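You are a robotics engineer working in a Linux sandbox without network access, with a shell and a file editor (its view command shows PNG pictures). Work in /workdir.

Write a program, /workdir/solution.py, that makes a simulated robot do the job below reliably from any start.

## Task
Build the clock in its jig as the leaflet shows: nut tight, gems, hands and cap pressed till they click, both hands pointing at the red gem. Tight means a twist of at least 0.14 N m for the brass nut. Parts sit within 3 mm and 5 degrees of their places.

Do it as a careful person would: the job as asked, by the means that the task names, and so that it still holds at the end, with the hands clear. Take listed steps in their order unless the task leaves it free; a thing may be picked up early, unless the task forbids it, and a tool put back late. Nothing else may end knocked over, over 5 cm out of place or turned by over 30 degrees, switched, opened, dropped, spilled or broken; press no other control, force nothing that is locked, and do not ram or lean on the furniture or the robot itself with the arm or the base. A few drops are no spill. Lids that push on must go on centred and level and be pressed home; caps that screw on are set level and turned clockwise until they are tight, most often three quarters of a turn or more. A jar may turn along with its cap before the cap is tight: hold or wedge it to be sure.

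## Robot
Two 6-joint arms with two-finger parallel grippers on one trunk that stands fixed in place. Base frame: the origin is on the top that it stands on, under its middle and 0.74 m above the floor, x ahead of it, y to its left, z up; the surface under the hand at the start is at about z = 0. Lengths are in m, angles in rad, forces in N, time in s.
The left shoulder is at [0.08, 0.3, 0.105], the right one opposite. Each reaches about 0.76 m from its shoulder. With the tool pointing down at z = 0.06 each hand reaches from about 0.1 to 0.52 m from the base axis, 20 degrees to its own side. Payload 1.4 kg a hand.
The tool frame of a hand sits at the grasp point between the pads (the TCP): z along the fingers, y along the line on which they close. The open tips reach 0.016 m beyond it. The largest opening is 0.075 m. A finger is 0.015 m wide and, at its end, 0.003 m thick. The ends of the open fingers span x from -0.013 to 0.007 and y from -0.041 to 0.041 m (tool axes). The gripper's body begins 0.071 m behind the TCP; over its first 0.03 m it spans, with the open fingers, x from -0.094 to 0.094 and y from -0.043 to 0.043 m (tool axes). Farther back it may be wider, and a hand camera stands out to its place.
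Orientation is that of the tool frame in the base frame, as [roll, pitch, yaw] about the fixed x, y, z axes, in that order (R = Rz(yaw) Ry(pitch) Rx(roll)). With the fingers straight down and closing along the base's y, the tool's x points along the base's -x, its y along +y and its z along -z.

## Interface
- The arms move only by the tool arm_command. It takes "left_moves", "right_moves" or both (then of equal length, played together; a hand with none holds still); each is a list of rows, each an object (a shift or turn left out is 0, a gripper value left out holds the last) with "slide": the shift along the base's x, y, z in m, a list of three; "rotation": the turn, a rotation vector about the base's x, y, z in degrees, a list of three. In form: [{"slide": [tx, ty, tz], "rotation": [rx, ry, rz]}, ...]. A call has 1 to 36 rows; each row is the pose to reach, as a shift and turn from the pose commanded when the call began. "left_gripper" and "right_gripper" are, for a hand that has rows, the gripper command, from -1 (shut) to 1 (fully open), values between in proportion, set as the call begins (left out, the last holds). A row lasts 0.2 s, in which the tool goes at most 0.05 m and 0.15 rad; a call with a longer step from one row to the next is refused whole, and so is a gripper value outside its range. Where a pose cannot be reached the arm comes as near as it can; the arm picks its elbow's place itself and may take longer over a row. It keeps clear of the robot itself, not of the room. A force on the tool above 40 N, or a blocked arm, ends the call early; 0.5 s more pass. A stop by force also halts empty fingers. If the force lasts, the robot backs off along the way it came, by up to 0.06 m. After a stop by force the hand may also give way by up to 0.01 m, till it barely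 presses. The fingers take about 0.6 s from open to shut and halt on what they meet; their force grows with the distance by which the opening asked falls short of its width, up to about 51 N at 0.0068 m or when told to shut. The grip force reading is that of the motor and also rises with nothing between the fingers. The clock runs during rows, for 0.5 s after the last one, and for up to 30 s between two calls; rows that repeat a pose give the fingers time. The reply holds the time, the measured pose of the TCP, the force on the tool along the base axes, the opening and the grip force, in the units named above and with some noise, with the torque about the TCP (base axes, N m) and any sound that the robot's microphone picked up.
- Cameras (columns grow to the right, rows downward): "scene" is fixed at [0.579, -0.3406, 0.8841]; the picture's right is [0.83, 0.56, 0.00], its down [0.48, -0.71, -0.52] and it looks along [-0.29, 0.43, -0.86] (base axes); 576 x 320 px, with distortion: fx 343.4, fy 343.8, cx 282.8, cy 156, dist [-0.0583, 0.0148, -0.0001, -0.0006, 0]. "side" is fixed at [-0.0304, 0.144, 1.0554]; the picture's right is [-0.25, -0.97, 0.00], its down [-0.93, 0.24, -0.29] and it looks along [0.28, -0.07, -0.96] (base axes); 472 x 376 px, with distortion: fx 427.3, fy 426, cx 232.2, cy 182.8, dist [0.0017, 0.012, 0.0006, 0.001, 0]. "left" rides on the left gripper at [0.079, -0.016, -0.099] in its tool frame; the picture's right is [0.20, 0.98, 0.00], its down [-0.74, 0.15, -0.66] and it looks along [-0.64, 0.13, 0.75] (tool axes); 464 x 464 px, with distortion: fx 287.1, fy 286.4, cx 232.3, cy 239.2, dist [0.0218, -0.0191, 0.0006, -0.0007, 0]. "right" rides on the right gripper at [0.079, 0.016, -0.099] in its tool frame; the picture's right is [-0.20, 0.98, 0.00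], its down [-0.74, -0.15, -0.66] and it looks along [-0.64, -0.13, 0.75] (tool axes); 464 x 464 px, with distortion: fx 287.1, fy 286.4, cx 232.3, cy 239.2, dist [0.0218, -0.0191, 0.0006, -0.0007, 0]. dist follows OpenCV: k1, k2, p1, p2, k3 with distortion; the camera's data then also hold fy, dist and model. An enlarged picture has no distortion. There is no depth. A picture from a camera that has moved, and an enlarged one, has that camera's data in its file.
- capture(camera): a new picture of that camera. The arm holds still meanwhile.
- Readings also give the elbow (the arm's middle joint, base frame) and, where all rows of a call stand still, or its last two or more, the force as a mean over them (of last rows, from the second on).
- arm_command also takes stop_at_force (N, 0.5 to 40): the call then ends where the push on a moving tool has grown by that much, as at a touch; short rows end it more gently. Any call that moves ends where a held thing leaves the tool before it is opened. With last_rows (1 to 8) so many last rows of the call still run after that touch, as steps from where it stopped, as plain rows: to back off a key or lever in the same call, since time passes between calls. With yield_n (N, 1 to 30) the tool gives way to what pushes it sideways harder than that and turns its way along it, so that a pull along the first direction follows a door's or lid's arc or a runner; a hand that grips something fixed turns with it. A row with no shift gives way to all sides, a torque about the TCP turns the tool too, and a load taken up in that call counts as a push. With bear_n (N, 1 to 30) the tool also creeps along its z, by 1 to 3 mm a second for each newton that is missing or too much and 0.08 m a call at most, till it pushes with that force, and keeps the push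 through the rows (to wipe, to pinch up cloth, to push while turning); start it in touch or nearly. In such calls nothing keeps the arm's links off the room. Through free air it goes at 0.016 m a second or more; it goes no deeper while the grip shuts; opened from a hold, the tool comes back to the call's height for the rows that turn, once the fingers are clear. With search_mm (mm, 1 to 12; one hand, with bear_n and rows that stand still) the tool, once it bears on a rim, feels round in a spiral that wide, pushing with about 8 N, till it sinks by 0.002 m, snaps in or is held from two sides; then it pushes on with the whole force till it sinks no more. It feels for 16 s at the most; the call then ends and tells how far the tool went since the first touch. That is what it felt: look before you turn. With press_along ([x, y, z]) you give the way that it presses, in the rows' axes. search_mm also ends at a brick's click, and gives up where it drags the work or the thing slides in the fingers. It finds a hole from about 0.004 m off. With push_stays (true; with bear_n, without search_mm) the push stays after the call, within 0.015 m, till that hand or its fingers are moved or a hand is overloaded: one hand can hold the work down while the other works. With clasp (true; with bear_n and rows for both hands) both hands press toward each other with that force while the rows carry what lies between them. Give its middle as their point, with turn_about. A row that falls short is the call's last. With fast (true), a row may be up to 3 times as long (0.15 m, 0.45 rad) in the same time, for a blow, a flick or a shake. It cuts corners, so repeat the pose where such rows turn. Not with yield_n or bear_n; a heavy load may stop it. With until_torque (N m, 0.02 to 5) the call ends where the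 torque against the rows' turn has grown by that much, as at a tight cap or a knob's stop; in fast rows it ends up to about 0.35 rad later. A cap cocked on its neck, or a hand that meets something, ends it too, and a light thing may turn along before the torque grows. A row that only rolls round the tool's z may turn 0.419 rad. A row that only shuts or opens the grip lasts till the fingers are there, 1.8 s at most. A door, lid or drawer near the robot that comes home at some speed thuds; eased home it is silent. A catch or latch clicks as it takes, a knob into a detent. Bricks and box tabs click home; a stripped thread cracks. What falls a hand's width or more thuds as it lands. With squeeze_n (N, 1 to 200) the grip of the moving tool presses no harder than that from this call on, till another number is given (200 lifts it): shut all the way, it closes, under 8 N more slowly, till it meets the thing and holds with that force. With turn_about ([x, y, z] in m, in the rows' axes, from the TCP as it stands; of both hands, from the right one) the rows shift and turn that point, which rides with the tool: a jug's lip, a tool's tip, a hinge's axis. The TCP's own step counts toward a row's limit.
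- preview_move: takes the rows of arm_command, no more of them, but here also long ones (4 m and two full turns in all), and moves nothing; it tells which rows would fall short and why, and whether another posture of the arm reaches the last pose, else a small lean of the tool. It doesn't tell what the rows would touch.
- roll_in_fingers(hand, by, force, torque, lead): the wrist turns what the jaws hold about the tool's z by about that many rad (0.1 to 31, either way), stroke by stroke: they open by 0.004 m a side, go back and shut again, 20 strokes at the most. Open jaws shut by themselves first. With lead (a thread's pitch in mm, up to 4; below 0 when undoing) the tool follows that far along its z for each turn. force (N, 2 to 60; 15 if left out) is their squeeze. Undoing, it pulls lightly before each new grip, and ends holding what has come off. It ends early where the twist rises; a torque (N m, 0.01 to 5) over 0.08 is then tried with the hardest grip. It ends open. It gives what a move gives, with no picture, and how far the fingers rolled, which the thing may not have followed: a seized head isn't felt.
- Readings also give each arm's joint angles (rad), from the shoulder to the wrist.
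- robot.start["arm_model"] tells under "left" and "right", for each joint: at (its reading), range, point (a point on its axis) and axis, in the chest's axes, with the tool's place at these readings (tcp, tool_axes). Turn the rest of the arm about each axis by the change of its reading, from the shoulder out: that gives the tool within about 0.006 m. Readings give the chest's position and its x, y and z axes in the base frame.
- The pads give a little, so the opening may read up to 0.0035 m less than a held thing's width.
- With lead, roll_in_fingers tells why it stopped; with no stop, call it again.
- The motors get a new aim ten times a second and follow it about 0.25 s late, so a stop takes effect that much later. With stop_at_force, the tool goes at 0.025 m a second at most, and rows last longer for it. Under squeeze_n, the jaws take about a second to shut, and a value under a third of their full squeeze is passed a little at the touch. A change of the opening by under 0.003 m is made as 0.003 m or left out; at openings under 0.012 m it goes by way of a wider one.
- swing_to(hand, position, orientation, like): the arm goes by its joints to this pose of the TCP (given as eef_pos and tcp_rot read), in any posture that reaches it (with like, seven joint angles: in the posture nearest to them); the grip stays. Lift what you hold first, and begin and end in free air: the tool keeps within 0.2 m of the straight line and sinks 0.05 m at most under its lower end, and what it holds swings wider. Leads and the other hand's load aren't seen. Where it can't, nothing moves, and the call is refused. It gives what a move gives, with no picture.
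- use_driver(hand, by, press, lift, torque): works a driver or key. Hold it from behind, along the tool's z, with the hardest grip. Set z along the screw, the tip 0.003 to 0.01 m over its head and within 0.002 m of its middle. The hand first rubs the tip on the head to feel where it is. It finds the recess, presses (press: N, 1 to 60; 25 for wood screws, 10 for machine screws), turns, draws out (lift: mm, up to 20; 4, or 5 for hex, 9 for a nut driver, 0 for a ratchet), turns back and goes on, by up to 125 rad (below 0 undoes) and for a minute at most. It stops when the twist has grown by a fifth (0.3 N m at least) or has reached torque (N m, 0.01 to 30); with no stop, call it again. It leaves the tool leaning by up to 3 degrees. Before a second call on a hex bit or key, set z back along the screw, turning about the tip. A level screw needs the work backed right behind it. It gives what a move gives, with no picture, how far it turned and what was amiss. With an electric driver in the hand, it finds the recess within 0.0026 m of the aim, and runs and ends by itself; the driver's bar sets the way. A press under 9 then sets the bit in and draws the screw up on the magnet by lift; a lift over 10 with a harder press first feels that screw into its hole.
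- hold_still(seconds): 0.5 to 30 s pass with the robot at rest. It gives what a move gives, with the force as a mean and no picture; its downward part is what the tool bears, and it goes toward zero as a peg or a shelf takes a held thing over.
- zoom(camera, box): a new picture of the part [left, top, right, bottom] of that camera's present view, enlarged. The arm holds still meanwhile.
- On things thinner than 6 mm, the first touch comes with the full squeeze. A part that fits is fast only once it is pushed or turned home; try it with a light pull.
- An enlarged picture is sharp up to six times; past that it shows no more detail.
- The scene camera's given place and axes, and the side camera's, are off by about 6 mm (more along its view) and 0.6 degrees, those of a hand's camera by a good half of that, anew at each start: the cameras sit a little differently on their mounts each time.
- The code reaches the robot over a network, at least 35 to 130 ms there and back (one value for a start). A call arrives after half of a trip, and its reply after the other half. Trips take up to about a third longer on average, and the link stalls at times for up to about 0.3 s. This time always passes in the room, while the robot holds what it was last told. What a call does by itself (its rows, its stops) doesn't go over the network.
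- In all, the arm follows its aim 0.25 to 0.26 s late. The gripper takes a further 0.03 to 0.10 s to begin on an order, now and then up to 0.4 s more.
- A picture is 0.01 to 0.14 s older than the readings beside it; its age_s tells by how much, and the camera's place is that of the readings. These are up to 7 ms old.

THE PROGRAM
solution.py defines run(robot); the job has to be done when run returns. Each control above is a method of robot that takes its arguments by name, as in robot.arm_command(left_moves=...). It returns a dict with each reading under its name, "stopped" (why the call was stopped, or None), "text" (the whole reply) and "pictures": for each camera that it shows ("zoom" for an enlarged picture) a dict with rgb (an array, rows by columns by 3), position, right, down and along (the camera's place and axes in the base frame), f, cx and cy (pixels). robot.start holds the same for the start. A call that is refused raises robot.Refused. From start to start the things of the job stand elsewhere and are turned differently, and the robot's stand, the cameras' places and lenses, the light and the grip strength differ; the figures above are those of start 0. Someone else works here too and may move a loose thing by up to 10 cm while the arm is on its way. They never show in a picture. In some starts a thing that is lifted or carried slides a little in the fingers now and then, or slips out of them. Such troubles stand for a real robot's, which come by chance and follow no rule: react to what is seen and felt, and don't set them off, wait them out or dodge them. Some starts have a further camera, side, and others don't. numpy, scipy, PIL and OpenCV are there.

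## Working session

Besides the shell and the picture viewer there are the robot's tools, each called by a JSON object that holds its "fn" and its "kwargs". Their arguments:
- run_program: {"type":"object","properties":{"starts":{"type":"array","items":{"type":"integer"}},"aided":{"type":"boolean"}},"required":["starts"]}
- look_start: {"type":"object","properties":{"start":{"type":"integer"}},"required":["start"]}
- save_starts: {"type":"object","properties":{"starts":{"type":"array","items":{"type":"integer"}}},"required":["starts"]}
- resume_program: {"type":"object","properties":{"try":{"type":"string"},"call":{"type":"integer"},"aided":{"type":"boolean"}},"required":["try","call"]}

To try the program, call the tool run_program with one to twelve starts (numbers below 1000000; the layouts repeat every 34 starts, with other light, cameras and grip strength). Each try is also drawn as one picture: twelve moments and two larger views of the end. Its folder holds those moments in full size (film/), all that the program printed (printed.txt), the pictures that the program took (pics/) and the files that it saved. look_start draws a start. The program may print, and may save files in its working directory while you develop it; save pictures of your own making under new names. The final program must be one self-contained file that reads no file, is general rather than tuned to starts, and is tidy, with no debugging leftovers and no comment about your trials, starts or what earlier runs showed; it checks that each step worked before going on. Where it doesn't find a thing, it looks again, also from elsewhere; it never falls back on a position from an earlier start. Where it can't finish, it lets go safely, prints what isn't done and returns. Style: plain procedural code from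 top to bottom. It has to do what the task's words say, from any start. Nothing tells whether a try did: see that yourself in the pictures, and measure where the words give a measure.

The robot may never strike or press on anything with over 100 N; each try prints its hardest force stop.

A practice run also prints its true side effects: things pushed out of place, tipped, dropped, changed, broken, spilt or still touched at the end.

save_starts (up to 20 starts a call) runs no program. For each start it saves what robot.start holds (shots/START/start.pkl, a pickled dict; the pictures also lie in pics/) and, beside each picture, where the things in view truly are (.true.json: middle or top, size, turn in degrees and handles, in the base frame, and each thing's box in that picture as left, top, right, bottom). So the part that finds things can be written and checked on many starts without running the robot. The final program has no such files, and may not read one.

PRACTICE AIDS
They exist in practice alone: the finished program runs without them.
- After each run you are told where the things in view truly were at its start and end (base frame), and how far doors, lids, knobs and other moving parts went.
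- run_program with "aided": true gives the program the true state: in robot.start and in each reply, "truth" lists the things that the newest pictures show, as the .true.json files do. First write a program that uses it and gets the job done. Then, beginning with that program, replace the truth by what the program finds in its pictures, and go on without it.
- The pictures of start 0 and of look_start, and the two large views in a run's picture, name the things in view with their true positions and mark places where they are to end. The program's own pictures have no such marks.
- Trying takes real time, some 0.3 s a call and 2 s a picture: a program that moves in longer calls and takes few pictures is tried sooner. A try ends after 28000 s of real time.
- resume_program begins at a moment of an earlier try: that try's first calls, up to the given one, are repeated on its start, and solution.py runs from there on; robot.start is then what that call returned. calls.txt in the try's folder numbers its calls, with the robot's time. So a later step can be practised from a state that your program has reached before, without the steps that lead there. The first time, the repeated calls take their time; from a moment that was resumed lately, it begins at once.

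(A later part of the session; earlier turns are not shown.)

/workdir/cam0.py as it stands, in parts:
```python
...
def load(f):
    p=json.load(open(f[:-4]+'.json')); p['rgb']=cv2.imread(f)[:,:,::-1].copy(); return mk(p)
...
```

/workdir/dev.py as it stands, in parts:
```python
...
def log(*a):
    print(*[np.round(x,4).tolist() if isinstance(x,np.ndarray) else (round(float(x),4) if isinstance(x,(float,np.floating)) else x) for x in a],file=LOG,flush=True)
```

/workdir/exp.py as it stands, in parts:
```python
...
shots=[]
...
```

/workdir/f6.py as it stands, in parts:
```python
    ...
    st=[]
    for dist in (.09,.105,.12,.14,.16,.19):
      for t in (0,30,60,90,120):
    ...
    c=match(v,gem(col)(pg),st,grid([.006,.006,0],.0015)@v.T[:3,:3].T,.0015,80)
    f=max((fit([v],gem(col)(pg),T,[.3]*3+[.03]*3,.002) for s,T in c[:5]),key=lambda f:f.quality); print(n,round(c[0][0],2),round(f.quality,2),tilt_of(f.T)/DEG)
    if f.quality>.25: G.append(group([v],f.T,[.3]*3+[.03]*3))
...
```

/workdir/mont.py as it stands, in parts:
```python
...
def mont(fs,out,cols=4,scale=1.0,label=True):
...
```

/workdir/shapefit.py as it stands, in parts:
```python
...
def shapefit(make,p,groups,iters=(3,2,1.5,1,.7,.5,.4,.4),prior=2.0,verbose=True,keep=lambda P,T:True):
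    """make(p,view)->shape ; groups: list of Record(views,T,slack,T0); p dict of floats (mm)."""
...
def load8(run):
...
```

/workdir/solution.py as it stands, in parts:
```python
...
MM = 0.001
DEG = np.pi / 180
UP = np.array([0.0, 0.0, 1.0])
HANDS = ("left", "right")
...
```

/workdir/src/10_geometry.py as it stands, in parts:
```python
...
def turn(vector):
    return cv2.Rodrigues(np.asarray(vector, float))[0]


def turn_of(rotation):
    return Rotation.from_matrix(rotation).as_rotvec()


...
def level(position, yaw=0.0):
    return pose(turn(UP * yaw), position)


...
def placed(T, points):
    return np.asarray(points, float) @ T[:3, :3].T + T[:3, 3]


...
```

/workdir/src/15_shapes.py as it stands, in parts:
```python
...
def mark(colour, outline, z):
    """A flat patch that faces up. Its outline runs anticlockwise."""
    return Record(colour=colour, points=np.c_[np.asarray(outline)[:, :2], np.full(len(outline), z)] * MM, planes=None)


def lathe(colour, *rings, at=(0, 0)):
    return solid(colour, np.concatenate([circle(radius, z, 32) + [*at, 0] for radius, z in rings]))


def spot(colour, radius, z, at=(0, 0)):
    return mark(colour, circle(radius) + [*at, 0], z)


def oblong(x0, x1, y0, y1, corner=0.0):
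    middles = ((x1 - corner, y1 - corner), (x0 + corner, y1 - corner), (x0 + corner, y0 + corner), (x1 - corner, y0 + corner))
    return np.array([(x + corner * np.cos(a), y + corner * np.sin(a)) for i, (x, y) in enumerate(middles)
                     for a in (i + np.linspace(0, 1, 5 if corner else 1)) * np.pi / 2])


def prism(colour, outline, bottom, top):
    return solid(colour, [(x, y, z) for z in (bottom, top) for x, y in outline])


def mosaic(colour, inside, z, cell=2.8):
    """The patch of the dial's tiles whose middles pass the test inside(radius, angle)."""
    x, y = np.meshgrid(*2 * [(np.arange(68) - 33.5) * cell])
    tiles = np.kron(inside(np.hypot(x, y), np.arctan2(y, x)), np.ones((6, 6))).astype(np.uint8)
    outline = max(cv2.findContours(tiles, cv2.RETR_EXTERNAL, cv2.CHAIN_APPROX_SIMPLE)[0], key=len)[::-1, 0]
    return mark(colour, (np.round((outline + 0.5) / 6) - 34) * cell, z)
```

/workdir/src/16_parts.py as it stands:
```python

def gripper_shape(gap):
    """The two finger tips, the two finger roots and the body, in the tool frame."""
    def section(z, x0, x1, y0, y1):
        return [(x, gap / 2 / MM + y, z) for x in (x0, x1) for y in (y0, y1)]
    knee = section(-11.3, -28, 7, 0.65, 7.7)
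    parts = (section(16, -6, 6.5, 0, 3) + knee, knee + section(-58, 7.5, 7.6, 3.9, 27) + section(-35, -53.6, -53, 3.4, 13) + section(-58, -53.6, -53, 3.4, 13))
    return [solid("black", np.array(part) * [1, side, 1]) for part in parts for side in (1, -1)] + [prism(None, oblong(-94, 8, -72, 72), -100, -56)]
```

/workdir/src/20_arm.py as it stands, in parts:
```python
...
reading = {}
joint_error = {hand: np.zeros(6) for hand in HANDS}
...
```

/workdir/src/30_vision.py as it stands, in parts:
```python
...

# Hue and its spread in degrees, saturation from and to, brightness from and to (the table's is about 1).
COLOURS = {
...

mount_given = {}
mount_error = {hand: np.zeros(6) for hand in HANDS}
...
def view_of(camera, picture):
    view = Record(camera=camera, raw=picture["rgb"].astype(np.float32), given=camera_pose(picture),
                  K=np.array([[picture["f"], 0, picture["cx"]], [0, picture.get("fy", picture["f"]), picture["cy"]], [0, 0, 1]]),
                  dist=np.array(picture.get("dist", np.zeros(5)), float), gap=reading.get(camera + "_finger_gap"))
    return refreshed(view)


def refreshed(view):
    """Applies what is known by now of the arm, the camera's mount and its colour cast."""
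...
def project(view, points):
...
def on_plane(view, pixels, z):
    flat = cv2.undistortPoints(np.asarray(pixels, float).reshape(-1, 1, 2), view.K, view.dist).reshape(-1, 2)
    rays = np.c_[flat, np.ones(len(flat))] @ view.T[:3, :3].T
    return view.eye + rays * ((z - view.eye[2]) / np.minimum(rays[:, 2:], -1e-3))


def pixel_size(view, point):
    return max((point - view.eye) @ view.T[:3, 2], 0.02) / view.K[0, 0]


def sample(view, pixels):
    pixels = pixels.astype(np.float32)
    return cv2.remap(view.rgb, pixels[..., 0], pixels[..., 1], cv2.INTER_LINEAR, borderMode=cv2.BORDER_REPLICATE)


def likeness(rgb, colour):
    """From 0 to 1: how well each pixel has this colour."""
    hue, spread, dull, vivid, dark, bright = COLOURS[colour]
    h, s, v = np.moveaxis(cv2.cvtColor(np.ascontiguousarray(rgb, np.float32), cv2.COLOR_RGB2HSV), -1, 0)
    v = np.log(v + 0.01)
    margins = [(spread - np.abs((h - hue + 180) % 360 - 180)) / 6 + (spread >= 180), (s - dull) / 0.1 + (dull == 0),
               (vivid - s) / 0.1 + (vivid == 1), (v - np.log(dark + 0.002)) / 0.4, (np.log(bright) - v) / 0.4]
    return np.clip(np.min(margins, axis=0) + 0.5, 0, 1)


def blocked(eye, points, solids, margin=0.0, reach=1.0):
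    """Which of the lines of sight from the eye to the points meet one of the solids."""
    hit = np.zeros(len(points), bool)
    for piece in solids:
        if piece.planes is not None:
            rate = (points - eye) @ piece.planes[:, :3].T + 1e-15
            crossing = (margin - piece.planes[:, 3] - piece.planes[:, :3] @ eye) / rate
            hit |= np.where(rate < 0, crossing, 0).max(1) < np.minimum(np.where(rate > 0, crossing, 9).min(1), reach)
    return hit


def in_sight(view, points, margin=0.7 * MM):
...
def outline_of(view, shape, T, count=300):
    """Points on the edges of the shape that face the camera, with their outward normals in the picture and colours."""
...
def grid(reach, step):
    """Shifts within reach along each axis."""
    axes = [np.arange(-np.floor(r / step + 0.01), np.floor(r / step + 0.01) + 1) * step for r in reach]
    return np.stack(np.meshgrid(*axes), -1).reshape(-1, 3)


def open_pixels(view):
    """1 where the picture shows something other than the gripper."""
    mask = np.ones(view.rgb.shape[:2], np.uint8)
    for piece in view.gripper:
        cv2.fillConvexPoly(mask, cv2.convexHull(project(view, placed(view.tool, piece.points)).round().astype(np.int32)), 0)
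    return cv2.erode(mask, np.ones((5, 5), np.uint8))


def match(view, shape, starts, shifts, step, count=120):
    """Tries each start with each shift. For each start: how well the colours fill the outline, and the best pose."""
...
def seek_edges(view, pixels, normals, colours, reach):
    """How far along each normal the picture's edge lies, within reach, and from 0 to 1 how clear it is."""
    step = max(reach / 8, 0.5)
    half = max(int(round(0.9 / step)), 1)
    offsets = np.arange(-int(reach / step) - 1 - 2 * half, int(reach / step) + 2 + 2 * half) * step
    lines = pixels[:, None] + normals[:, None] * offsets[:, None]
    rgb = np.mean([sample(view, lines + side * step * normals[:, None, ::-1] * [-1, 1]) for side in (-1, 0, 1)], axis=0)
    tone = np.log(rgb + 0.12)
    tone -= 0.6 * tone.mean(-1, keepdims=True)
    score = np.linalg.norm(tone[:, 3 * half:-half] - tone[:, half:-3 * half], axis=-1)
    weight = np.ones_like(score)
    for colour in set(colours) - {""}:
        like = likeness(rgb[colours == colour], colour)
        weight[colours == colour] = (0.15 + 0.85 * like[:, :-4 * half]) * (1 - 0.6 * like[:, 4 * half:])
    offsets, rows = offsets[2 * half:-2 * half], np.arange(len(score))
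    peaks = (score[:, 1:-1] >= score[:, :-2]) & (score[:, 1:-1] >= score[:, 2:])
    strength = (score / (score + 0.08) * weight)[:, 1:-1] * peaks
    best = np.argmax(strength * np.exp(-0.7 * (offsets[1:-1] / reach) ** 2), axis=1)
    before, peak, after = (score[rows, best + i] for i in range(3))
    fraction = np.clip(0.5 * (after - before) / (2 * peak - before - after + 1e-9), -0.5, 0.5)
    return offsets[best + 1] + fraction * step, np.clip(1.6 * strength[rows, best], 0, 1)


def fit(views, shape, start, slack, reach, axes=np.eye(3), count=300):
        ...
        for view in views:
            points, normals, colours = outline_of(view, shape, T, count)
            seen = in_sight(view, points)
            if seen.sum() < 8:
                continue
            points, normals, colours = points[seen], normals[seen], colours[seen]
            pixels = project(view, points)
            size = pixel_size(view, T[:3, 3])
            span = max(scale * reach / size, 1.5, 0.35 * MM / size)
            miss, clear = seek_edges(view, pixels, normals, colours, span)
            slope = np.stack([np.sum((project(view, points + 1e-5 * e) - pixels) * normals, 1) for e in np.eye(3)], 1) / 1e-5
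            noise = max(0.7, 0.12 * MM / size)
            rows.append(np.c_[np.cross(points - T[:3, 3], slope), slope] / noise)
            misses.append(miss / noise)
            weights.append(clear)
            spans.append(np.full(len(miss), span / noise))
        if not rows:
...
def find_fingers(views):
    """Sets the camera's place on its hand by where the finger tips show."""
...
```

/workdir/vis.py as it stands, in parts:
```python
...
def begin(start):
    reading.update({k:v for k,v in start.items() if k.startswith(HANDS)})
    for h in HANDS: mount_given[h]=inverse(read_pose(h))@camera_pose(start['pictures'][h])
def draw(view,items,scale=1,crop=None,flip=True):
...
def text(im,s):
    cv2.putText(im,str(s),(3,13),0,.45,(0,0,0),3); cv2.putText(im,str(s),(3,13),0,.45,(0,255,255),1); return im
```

View /workdir/v/a.png

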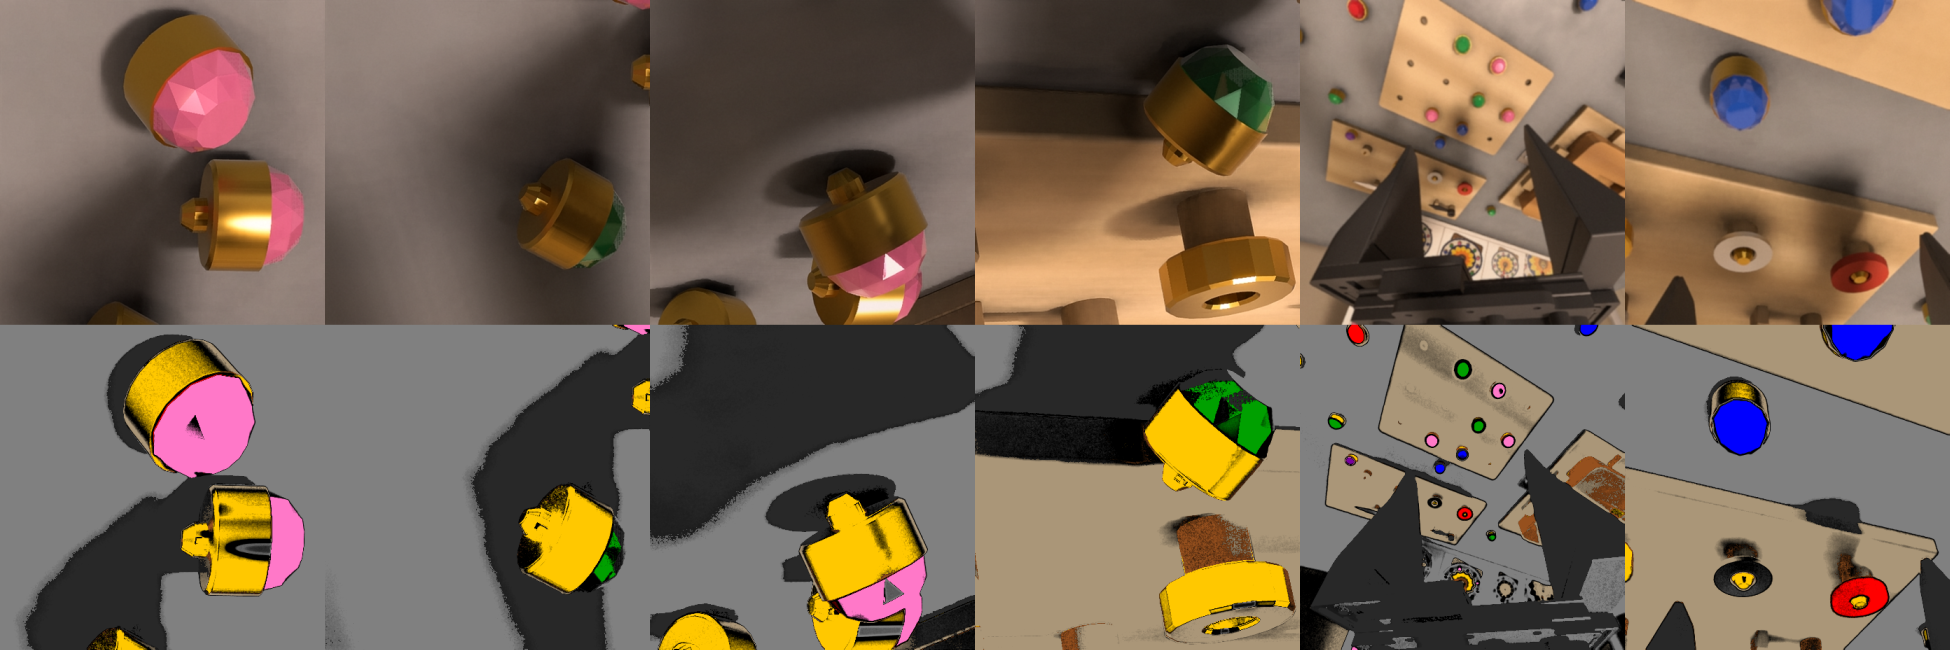

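```bash
cd /workdir && python3 - <<'E'
import re
s=open('src/30_vision.py').read()
a=s.index('# Hue and its spread'); b=s.index('mount_given = {}')
s=s[:a]+'''# Hue and its spread in degrees; saturation where it starts, is full, and ends; brightness from and to (the table's is 1).
COLOURS = {
    "red": (358, 13, 0.40, 0.65, 2, 0.2, 9), "pink": (340, 15, 0.12, 0.32, 0.7, 0.45, 9),
    "blue": (222, 18, 0.20, 0.50, 2, 0.15, 9), "green": (135, 30, 0.15, 0.45, 2, 0.1, 9),
    "purple": (282, 26, 0.15, 0.42, 2, 0.15, 9), "label": (108, 16, 0.30, 0.55, 2, 0.35, 9),
    "rubber": (5, 11, 0.45, 0.70, 2, 0.3, 9), "brass": (40, 13, 0.30, 0.82, 2, 0.15, 9),
    "steel": (0, 999, -1, 0, 0.22, 0.3, 9), "black": (0, 999, -1, 0, 0.4, 0, 0.55), "white": (0, 999, -1, 0, 0.22, 0.85, 9),
    "pine": (35, 10, 0.18, 0.32, 0.55, 0.4, 9), "oak": (29, 8, 0.40, 0.56, 0.78, 0.25, 9),
    "navy": (228, 25, 0.20, 0.45, 2, 0.1, 1.1), "yellow": (50, 9, 0.45, 0.70, 2, 0.5, 9),
    "orange": (29, 10, 0.60, 0.85, 2, 0.7, 9), "brown": (20, 13, 0.35, 0.60, 2, 0.1, 0.8),
}

'''+s[b:]
a=s.index('    hue, spread, dull'); b=s.index('def blocked')
s=s[:a]+'''    hue, spread, faint, full, vivid, dark, bright = COLOURS[colour]
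    h, s, v = np.moveaxis(cv2.cvtColor(np.ascontiguousarray(rgb, np.float32), cv2.COLOR_RGB2HSV), -1, 0)
    v = np.log(np.maximum(v, 0.01))
    margins = [(spread - np.abs((h - hue + 180) % 360 - 180)) / 6, (s - faint) / (full - faint) - 0.5, (vivid - s) / 0.12,
               (v - float(np.log(dark + 0.002))) / 0.5, (float(np.log(bright)) - v) / 0.5]
    return np.clip(np.min(margins, axis=0) + 0.5, 0, 1)


'''+s[b:]
a=s.index('    step = max(reach / 8'); b=s.index('    peaks = ')
s=s[:a]+'''    step = max(reach / 8, 0.5)
    half, side = max(int(round(0.9 / step)), 1), 6
    offsets = np.arange(-int(reach / step) - 1 - side, int(reach / step) + 2 + side) * step
    lines = pixels[:, None] + normals[:, None] * offsets[:, None]
    rgb = np.mean([sample(view, lines + k * step * normals[:, None, ::-1] * [-1, 1]) for k in (-1, 0, 1)], axis=0)
    tone = np.log(rgb + 0.12)
    tone -= 0.6 * tone.mean(-1, keepdims=True)
    score = np.linalg.norm(np.roll(tone, half, 1) - np.roll(tone, -half, 1), axis=-1)[:, side:-side]
    weight = np.full(score.shape, 0.7)
    for colour in set(colours) - {""}:
        like = likeness(rgb[colours == colour], colour)
        fall = np.mean([np.roll(like, k, 1) - np.roll(like, -k, 1) for k in range(half, side + 1)], axis=0)[:, side:-side]
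        weight[colours == colour] = np.clip(0.15 + 1.7 * fall, 0.02, 1)
    offsets, rows = offsets[side:-side], np.arange(len(score))
'''+s[b:]
s=s.replace("span = max(scale * reach / size, 1.5, 0.35 * MM / size)","span = max(scale * reach / size, 1.5, 0.6 * MM / size)")
open('src/30_vision.py','w').write(s)
E
cat >> src/16_parts.py <<'E'


def gem_shape(colour):
    return [lathe("brass", (1.3, -4), (2.5, -2), (2.4, 0)), lathe("brass", (7.4, 0), (8, 0.6), (8, 8)),
            lathe(colour, (7.4, 8), (6.4, 10.7), (3.9, 13.3))]


def hand_shape(colour, bore, *half_blade):
    return [lathe(colour, (7, 0), (7, 8)), prism(colour, [*half_blade, *[(x, -y) for x, y in half_blade]], 1.5, 3.2), spot(None, bore, 8)]


BASE_TOP, POCKET_FLOOR, PLATE_TOP, TRAY_TOP, BOARD_TOP, POST_TOP, PEDESTAL_TOP = np.array([36, 16, 10, 12, 8, 18, 30]) * MM
GEM_RING, PEG_RADIUS, DIAL_RADIUS = np.array([76, 50, 95]) * MM
HALF_POCKET = [(24.5, 27.5), (8, 27.5), (8, 47.7), (-20, 47.7), (-20, 27.5), (-36.6, 27.5)]

SHAPES = {
    "base": [prism("pine", oblong(-94, 94, -94, 94), 0, 10), prism("oak", oblong(-75, 75, -75, 75, 12), 10, 35.3),
             mark(None, oblong(-75, 75, -75, 75, 12), 36), mark(None, HALF_POCKET + [(x, -y) for x, y in HALF_POCKET[::-1]], 35.5),
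             lathe("brass", (2.2, 36), (2.2, 39), (1.2, 40.5), at=(50, 0)),
             *[prism(None, oblong(76, 91.6, -38, 38) @ turn(UP * k * np.pi / 2)[:2, :2], 10, 21) for k in range(4)]],
    "tray": [prism("pine", oblong(-60, 60, -80, 80, 4), 0, 12), *[spot(None, 2.8, 12, (x, y)) for x in (-40, 0, 40) for y in (-60, -20, 20, 60)]],
    "board": [prism("pine", oblong(-55, 57, -110, 105), 0, 8)],
    "movement": [prism("black", oblong(-36, 24, -27, 27, 2.6), 0, 16), mark("label", oblong(-32.2, -20, -23.1, 23.1), 16.1),
                 lathe("brass", (4, 16), (4, 33), (3, 34)), lathe("steel", (2.5, 34), (2.5, 41.3), (1.8, 42)), lathe("steel", (1.25, 42), (1.25, 54.5))],
    "dial": [lathe(None, (95, 0), (95, 3.8)), mosaic("white", lambda r, a: r < 87.3, 4), mosaic("navy", lambda r, a: r < 64.4, 4),
             mosaic("yellow", lambda r, a: r < 47 + 10.5 * np.abs(np.sin(6 * a)) ** 1.5, 4),
             mosaic("orange", lambda r, a: r < 29.75 + 11.25 * np.abs(np.cos(6 * a)) ** 0.7, 4), mosaic("brown", lambda r, a: r < 19.4, 4)],
    "rubber washer": [lathe("rubber", (12, 0), (12, 4)), spot(None, 4.6, 4)],
    "steel washer": [lathe(None, (11, 0), (11, 1.8)), spot("steel", 11, 2), spot(None, 4.7, 2)],
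    "nut": [lathe("brass", (10.3, 0), (11, 0.7), (11, 7.3), (10.3, 8)), spot(None, 4.5, 8)],
    "hour hand": hand_shape("black", 3, (6, 3), (27.7, 6.2), (42, 0.8)),
    "minute hand": hand_shape("white", 1.6, (6, 2.6), (40, 4), (62, 0.5)),
    "cap": [lathe("brass", (6.5, 0), (6.5, 8)), lathe("purple", (5.85, 8), (4.95, 10.2), (3.15, 12))],
    **{colour + " gem": gem_shape(colour) for colour in ("red", "blue", "green", "pink")},
}
E
sed -i 's/^pg=dict.*/pg=dict(s0=1.3,sl=4,sr=2.5,sm=2,sr2=2.4,ch=.6,h=8,d0=7.4,d1=6.4,d2=3.9,H=13.3)/; s/for dist in (.09,.105,.12,.14,.16,.19)/for dist in np.arange(.09,.2,.008)/; s/\[.3\]\*3+\[.03\]\*3,.002)/[.3]*3+[.03]*3,.003)/' f6.py; python3 f6.py
```

```text
4 0.67 0.73 27.977840499733546
5 0.67 0.72 27.954095192763578
5 0.73 0.67 86.40295885160705
6 0.72 0.77 90.30527252146952
11 0.69 0.65 26.906384892751454
17 0.68 0.66 124.617185414315
q [0.67 0.65 0.53 0.62 0.52 0.44] 
 {'s0': 1.23, 'sl': 4.26, 'sr': 2.5, 'sm': 2.39, 'sr2': 2.48, 'ch': 0.13, 'h': 7.89, 'd0': 7.56, 'd1': 6.56, 'd2': 4.02, 'H': 13.24}
q [0.73] 
 {'h': 8.05, 'd0': 5.81, 'd1': 4.89, 'd2': 3.22}
```

View /workdir/v/a.png

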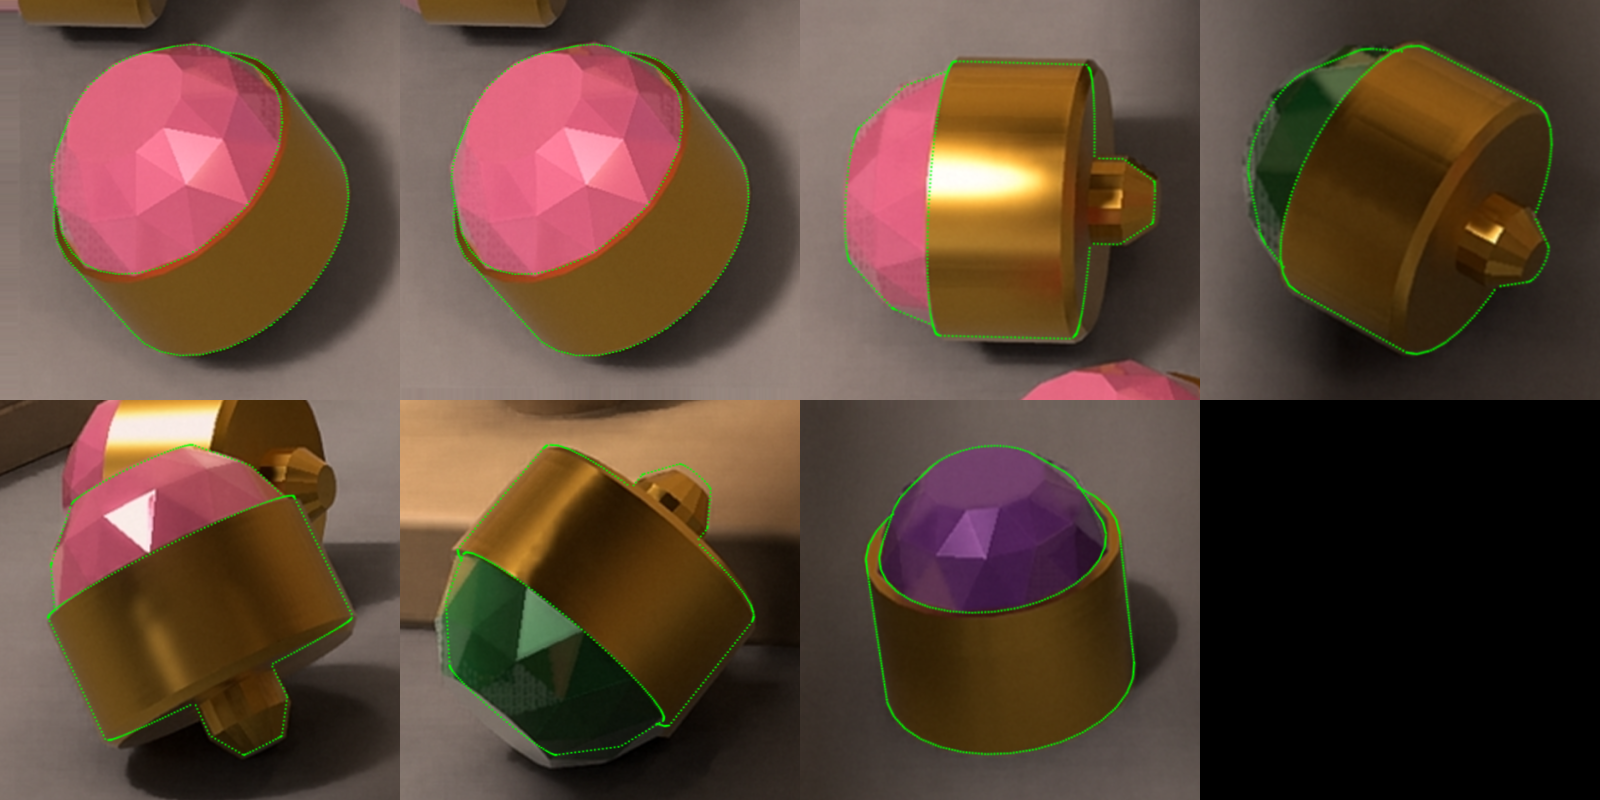

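```bash
cd /workdir && sed -i 's/lathe(colour, (7.4, 8), (6.4, 10.7), (3.9, 13.3))/lathe(colour, (7.5, 8), (6.5, 10.7), (4, 13.2))/' src/16_parts.py
cat > src/40_survey.py <<'E'


# ---------------------------------------------------------------- finding the large things

# Colour by which it is first spotted, height of that colour, height of its foot, turns to try (degrees), its own period of turn.
LARGE = {
    "dial": ("yellow", 0.034, PEDESTAL_TOP, range(0, 30, 6), np.pi / 6),
    "base": ("oak", BASE_TOP, 0.0, range(-18, 19, 6), 2 * np.pi),
    "tray": ("pine", TRAY_TOP, 0.0, range(-90, 90, 9), np.pi),
    "board": ("pine", BOARD_TOP, 0.0, range(-45, 46, 6), np.pi),
}
ROUGH, LEVEL = [6 * DEG] * 3 + [0.03] * 3, [1 * DEG, 1 * DEG, 6 * DEG, 0.01, 0.01, 4 * MM]

large = {}


def learn_colour_cast(views):
    """Takes the grey of the table as white."""
    pixels = np.concatenate([view.raw[:len(view.raw) // (3 if view.gripper else 1):3, ::3].reshape(-1, 3) for view in views])
    pixels = pixels[pixels.max(1) > np.percentile(pixels.max(1), 30)] + 1
    grey = np.median(pixels[np.ptp(pixels, axis=1) < 0.25 * pixels.max(1)], axis=0)
    for _ in range(2):
        grey = np.median(pixels[np.ptp(np.log(pixels / grey), axis=1) < 0.1], axis=0)
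    table_colour[views[0].camera] = grey.astype(np.float32)


def patches(view, colour, z, least, most, sureness=0.6):
    """The middles of the patches of this colour that show between least and most square mm if they lie at height z."""
    mask = (likeness(view.rgb, colour) > sureness) * open_pixels(view)
    _, _, stats, middles = cv2.connectedComponentsWithStats(mask)
    keep = np.nonzero(stats[1:, 4] > 3)[0] + 1
    points = on_plane(view, middles[keep], z) if len(keep) else []
    return [p for p, count in zip(points, stats[keep, 4]) if least < count * (pixel_size(view, p) / MM) ** 2 < most
            and -0.03 < p[0] < 0.6 and np.linalg.norm(p - view.eye) < (0.65 if view.gripper else 1.5)]


def share_in_sight(view, shape, T):
    return np.mean(in_sight(view, outline_of(view, shape, T, 100)[0]))


def twelve_o_clock(view, T):
    """The dial's pose with x toward its white triangle, or None where that doesn't show."""
    turns = [T @ level((0, 0, 0), hour * np.pi / 6) for hour in range(12)]
    spots = np.array([placed(t, [[55.5 * MM, 0, 4 * MM]])[0] for t in turns])
    white = sample(view, project(view, spots)[None])[0].min(1) * in_sight(view, spots)
    best, second = np.argsort(-white)[:2]
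    return turns[best] if white[best] > max(0.7, 1.7 * white[second]) else None


def fit_large(view, kind, starts, slack, reach):
    found = max((fit([view], SHAPES[kind], T, slack, reach) for T in starts), key=lambda f: f.quality)
    if kind == "dial" and found.quality > 0.25:
        T = twelve_o_clock(view, found.T)
        found = fit([view], SHAPES[kind], T, slack, 2 * MM, count=900) if T is not None else None
    good = found and found.quality > 0.5 and share_in_sight(view, SHAPES[kind], found.T) > 0.55
    return found if good else None


def spot_large(view, kind):
    """Looks for the thing anywhere in the view."""
    colour, top, foot, turns, _ = LARGE[kind]
    results = []
    for seed in patches(view, colour, top, 900, 50000):
        starts = [level([*seed[:2], foot], a * DEG) for a in turns]
        score, best = match(view, SHAPES[kind], starts, grid([0.07, 0.07, 0], 0.01), 0.01, 80)[0]
        if score > 0.15:
            starts = [best @ level([0, 0, z], a * DEG) for z in (-0.02, 0, 0.02) for a in (-8, 0, 8)]
            ranked = match(view, SHAPES[kind], starts, grid([0.03, 0.03, 0], 0.005), 0.005)
            results.append(fit_large(view, kind, [T for _, T in ranked[:3]], ROUGH, 0.012))
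    return max(filter(None, results), key=lambda f: f.quality, default=None)
E
cat > s1.py <<'E'
from shapefit import *
import shapefit
def load7(s):
    T,sh=pickle.load(open(f'/workdir/runs/007_start{s}/shots.pkl','rb'))
    st=pickle.load(open(f'/workdir/shots/{s}/start.pkl','rb')); begin(st); out=[]
    for h in HANDS: mount_error[h][:]=0; joint_error[h][:]=0
    for cam,r,p in sh:
        reading.update({k:v for k,v in r.items() if k.startswith(HANDS)}); out.append(view_of(cam,p))
    for h in HANDS:
        w=[v for v in out if v.camera==h]; learn_colour_cast(w); print(find_fingers([refreshed(w[0])]),mount_error[h][3:]/MM,table_colour[h])
    return T,[refreshed(v) for v in out]
if __name__=='__main__':
  for s in map(int,sys.argv[1:]):
    T,vs=load7(s); ims=[]
    for i,v in enumerate(vs):
        items=[]; t=time.time(); lab=''
        for k in LARGE:
            f=spot_large(v,k)
            if f: items.append((SHAPES[k],f.T)); lab+=f' {k} {f.quality:.2f}'; print(i,k,round(f.quality,2),f.T[:3,3]/MM,turn_of(f.T[:3,:3])/DEG)
        ims.append(text(draw(v,items),f'{i} {time.time()-t:.1f}s'+lab))
    mont(ims,'v/a.png',4)
E
time python3 s1.py 27
```

```text
False [0. 0. 0.] [175. 165. 157.]
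True [ 1.38 -0.86  0.12] [145. 136. 132.]
2 dial 0.52 [353.03 413.65  31.17] [-1.51 -1.37  0.15]
3 base 0.63 [333.92 121.95   9.73] [-2.14  0.41  1.67]
3 board 0.53 [297.76 109.88   1.8 ] [-1.7  -0.96  1.95]
4 base 0.52 [320.78 124.37   2.3 ] [-1.92  2.02  2.07]
4 tray 0.7 [ 286.25 -114.7     6.17] [-3.    1.4   1.72]
4 board 0.59 [ 276.37 -111.38   20.63] [12.08 -2.5   8.57]
5 base 0.57 [336.65 122.46   8.94] [-1.98  0.16  1.93]
5 board 0.54 [300.17 110.73 -10.18] [ 1.65 -7.04  2.11]
9 board 0.58 [ 332.78 -420.29  -13.12] [ 1.27 -9.24 -0.58]
10 tray 0.72 [ 297.09 -101.42   -2.89] [ 0.04 -1.46 -1.04]
10 board 0.84 [ 477.59 -156.7    12.21] [-0.31  0.78 23.11]
11 tray 0.61 [ 296.89 -100.11   -1.6 ] [ 0.94  2.96 -0.86]
11 board 0.62 [ 289.31 -126.05    7.38] [ 0.56 -2.38 -1.16]
real	0m12.305s
user	0m12.430s
sys	0m0.156s
```

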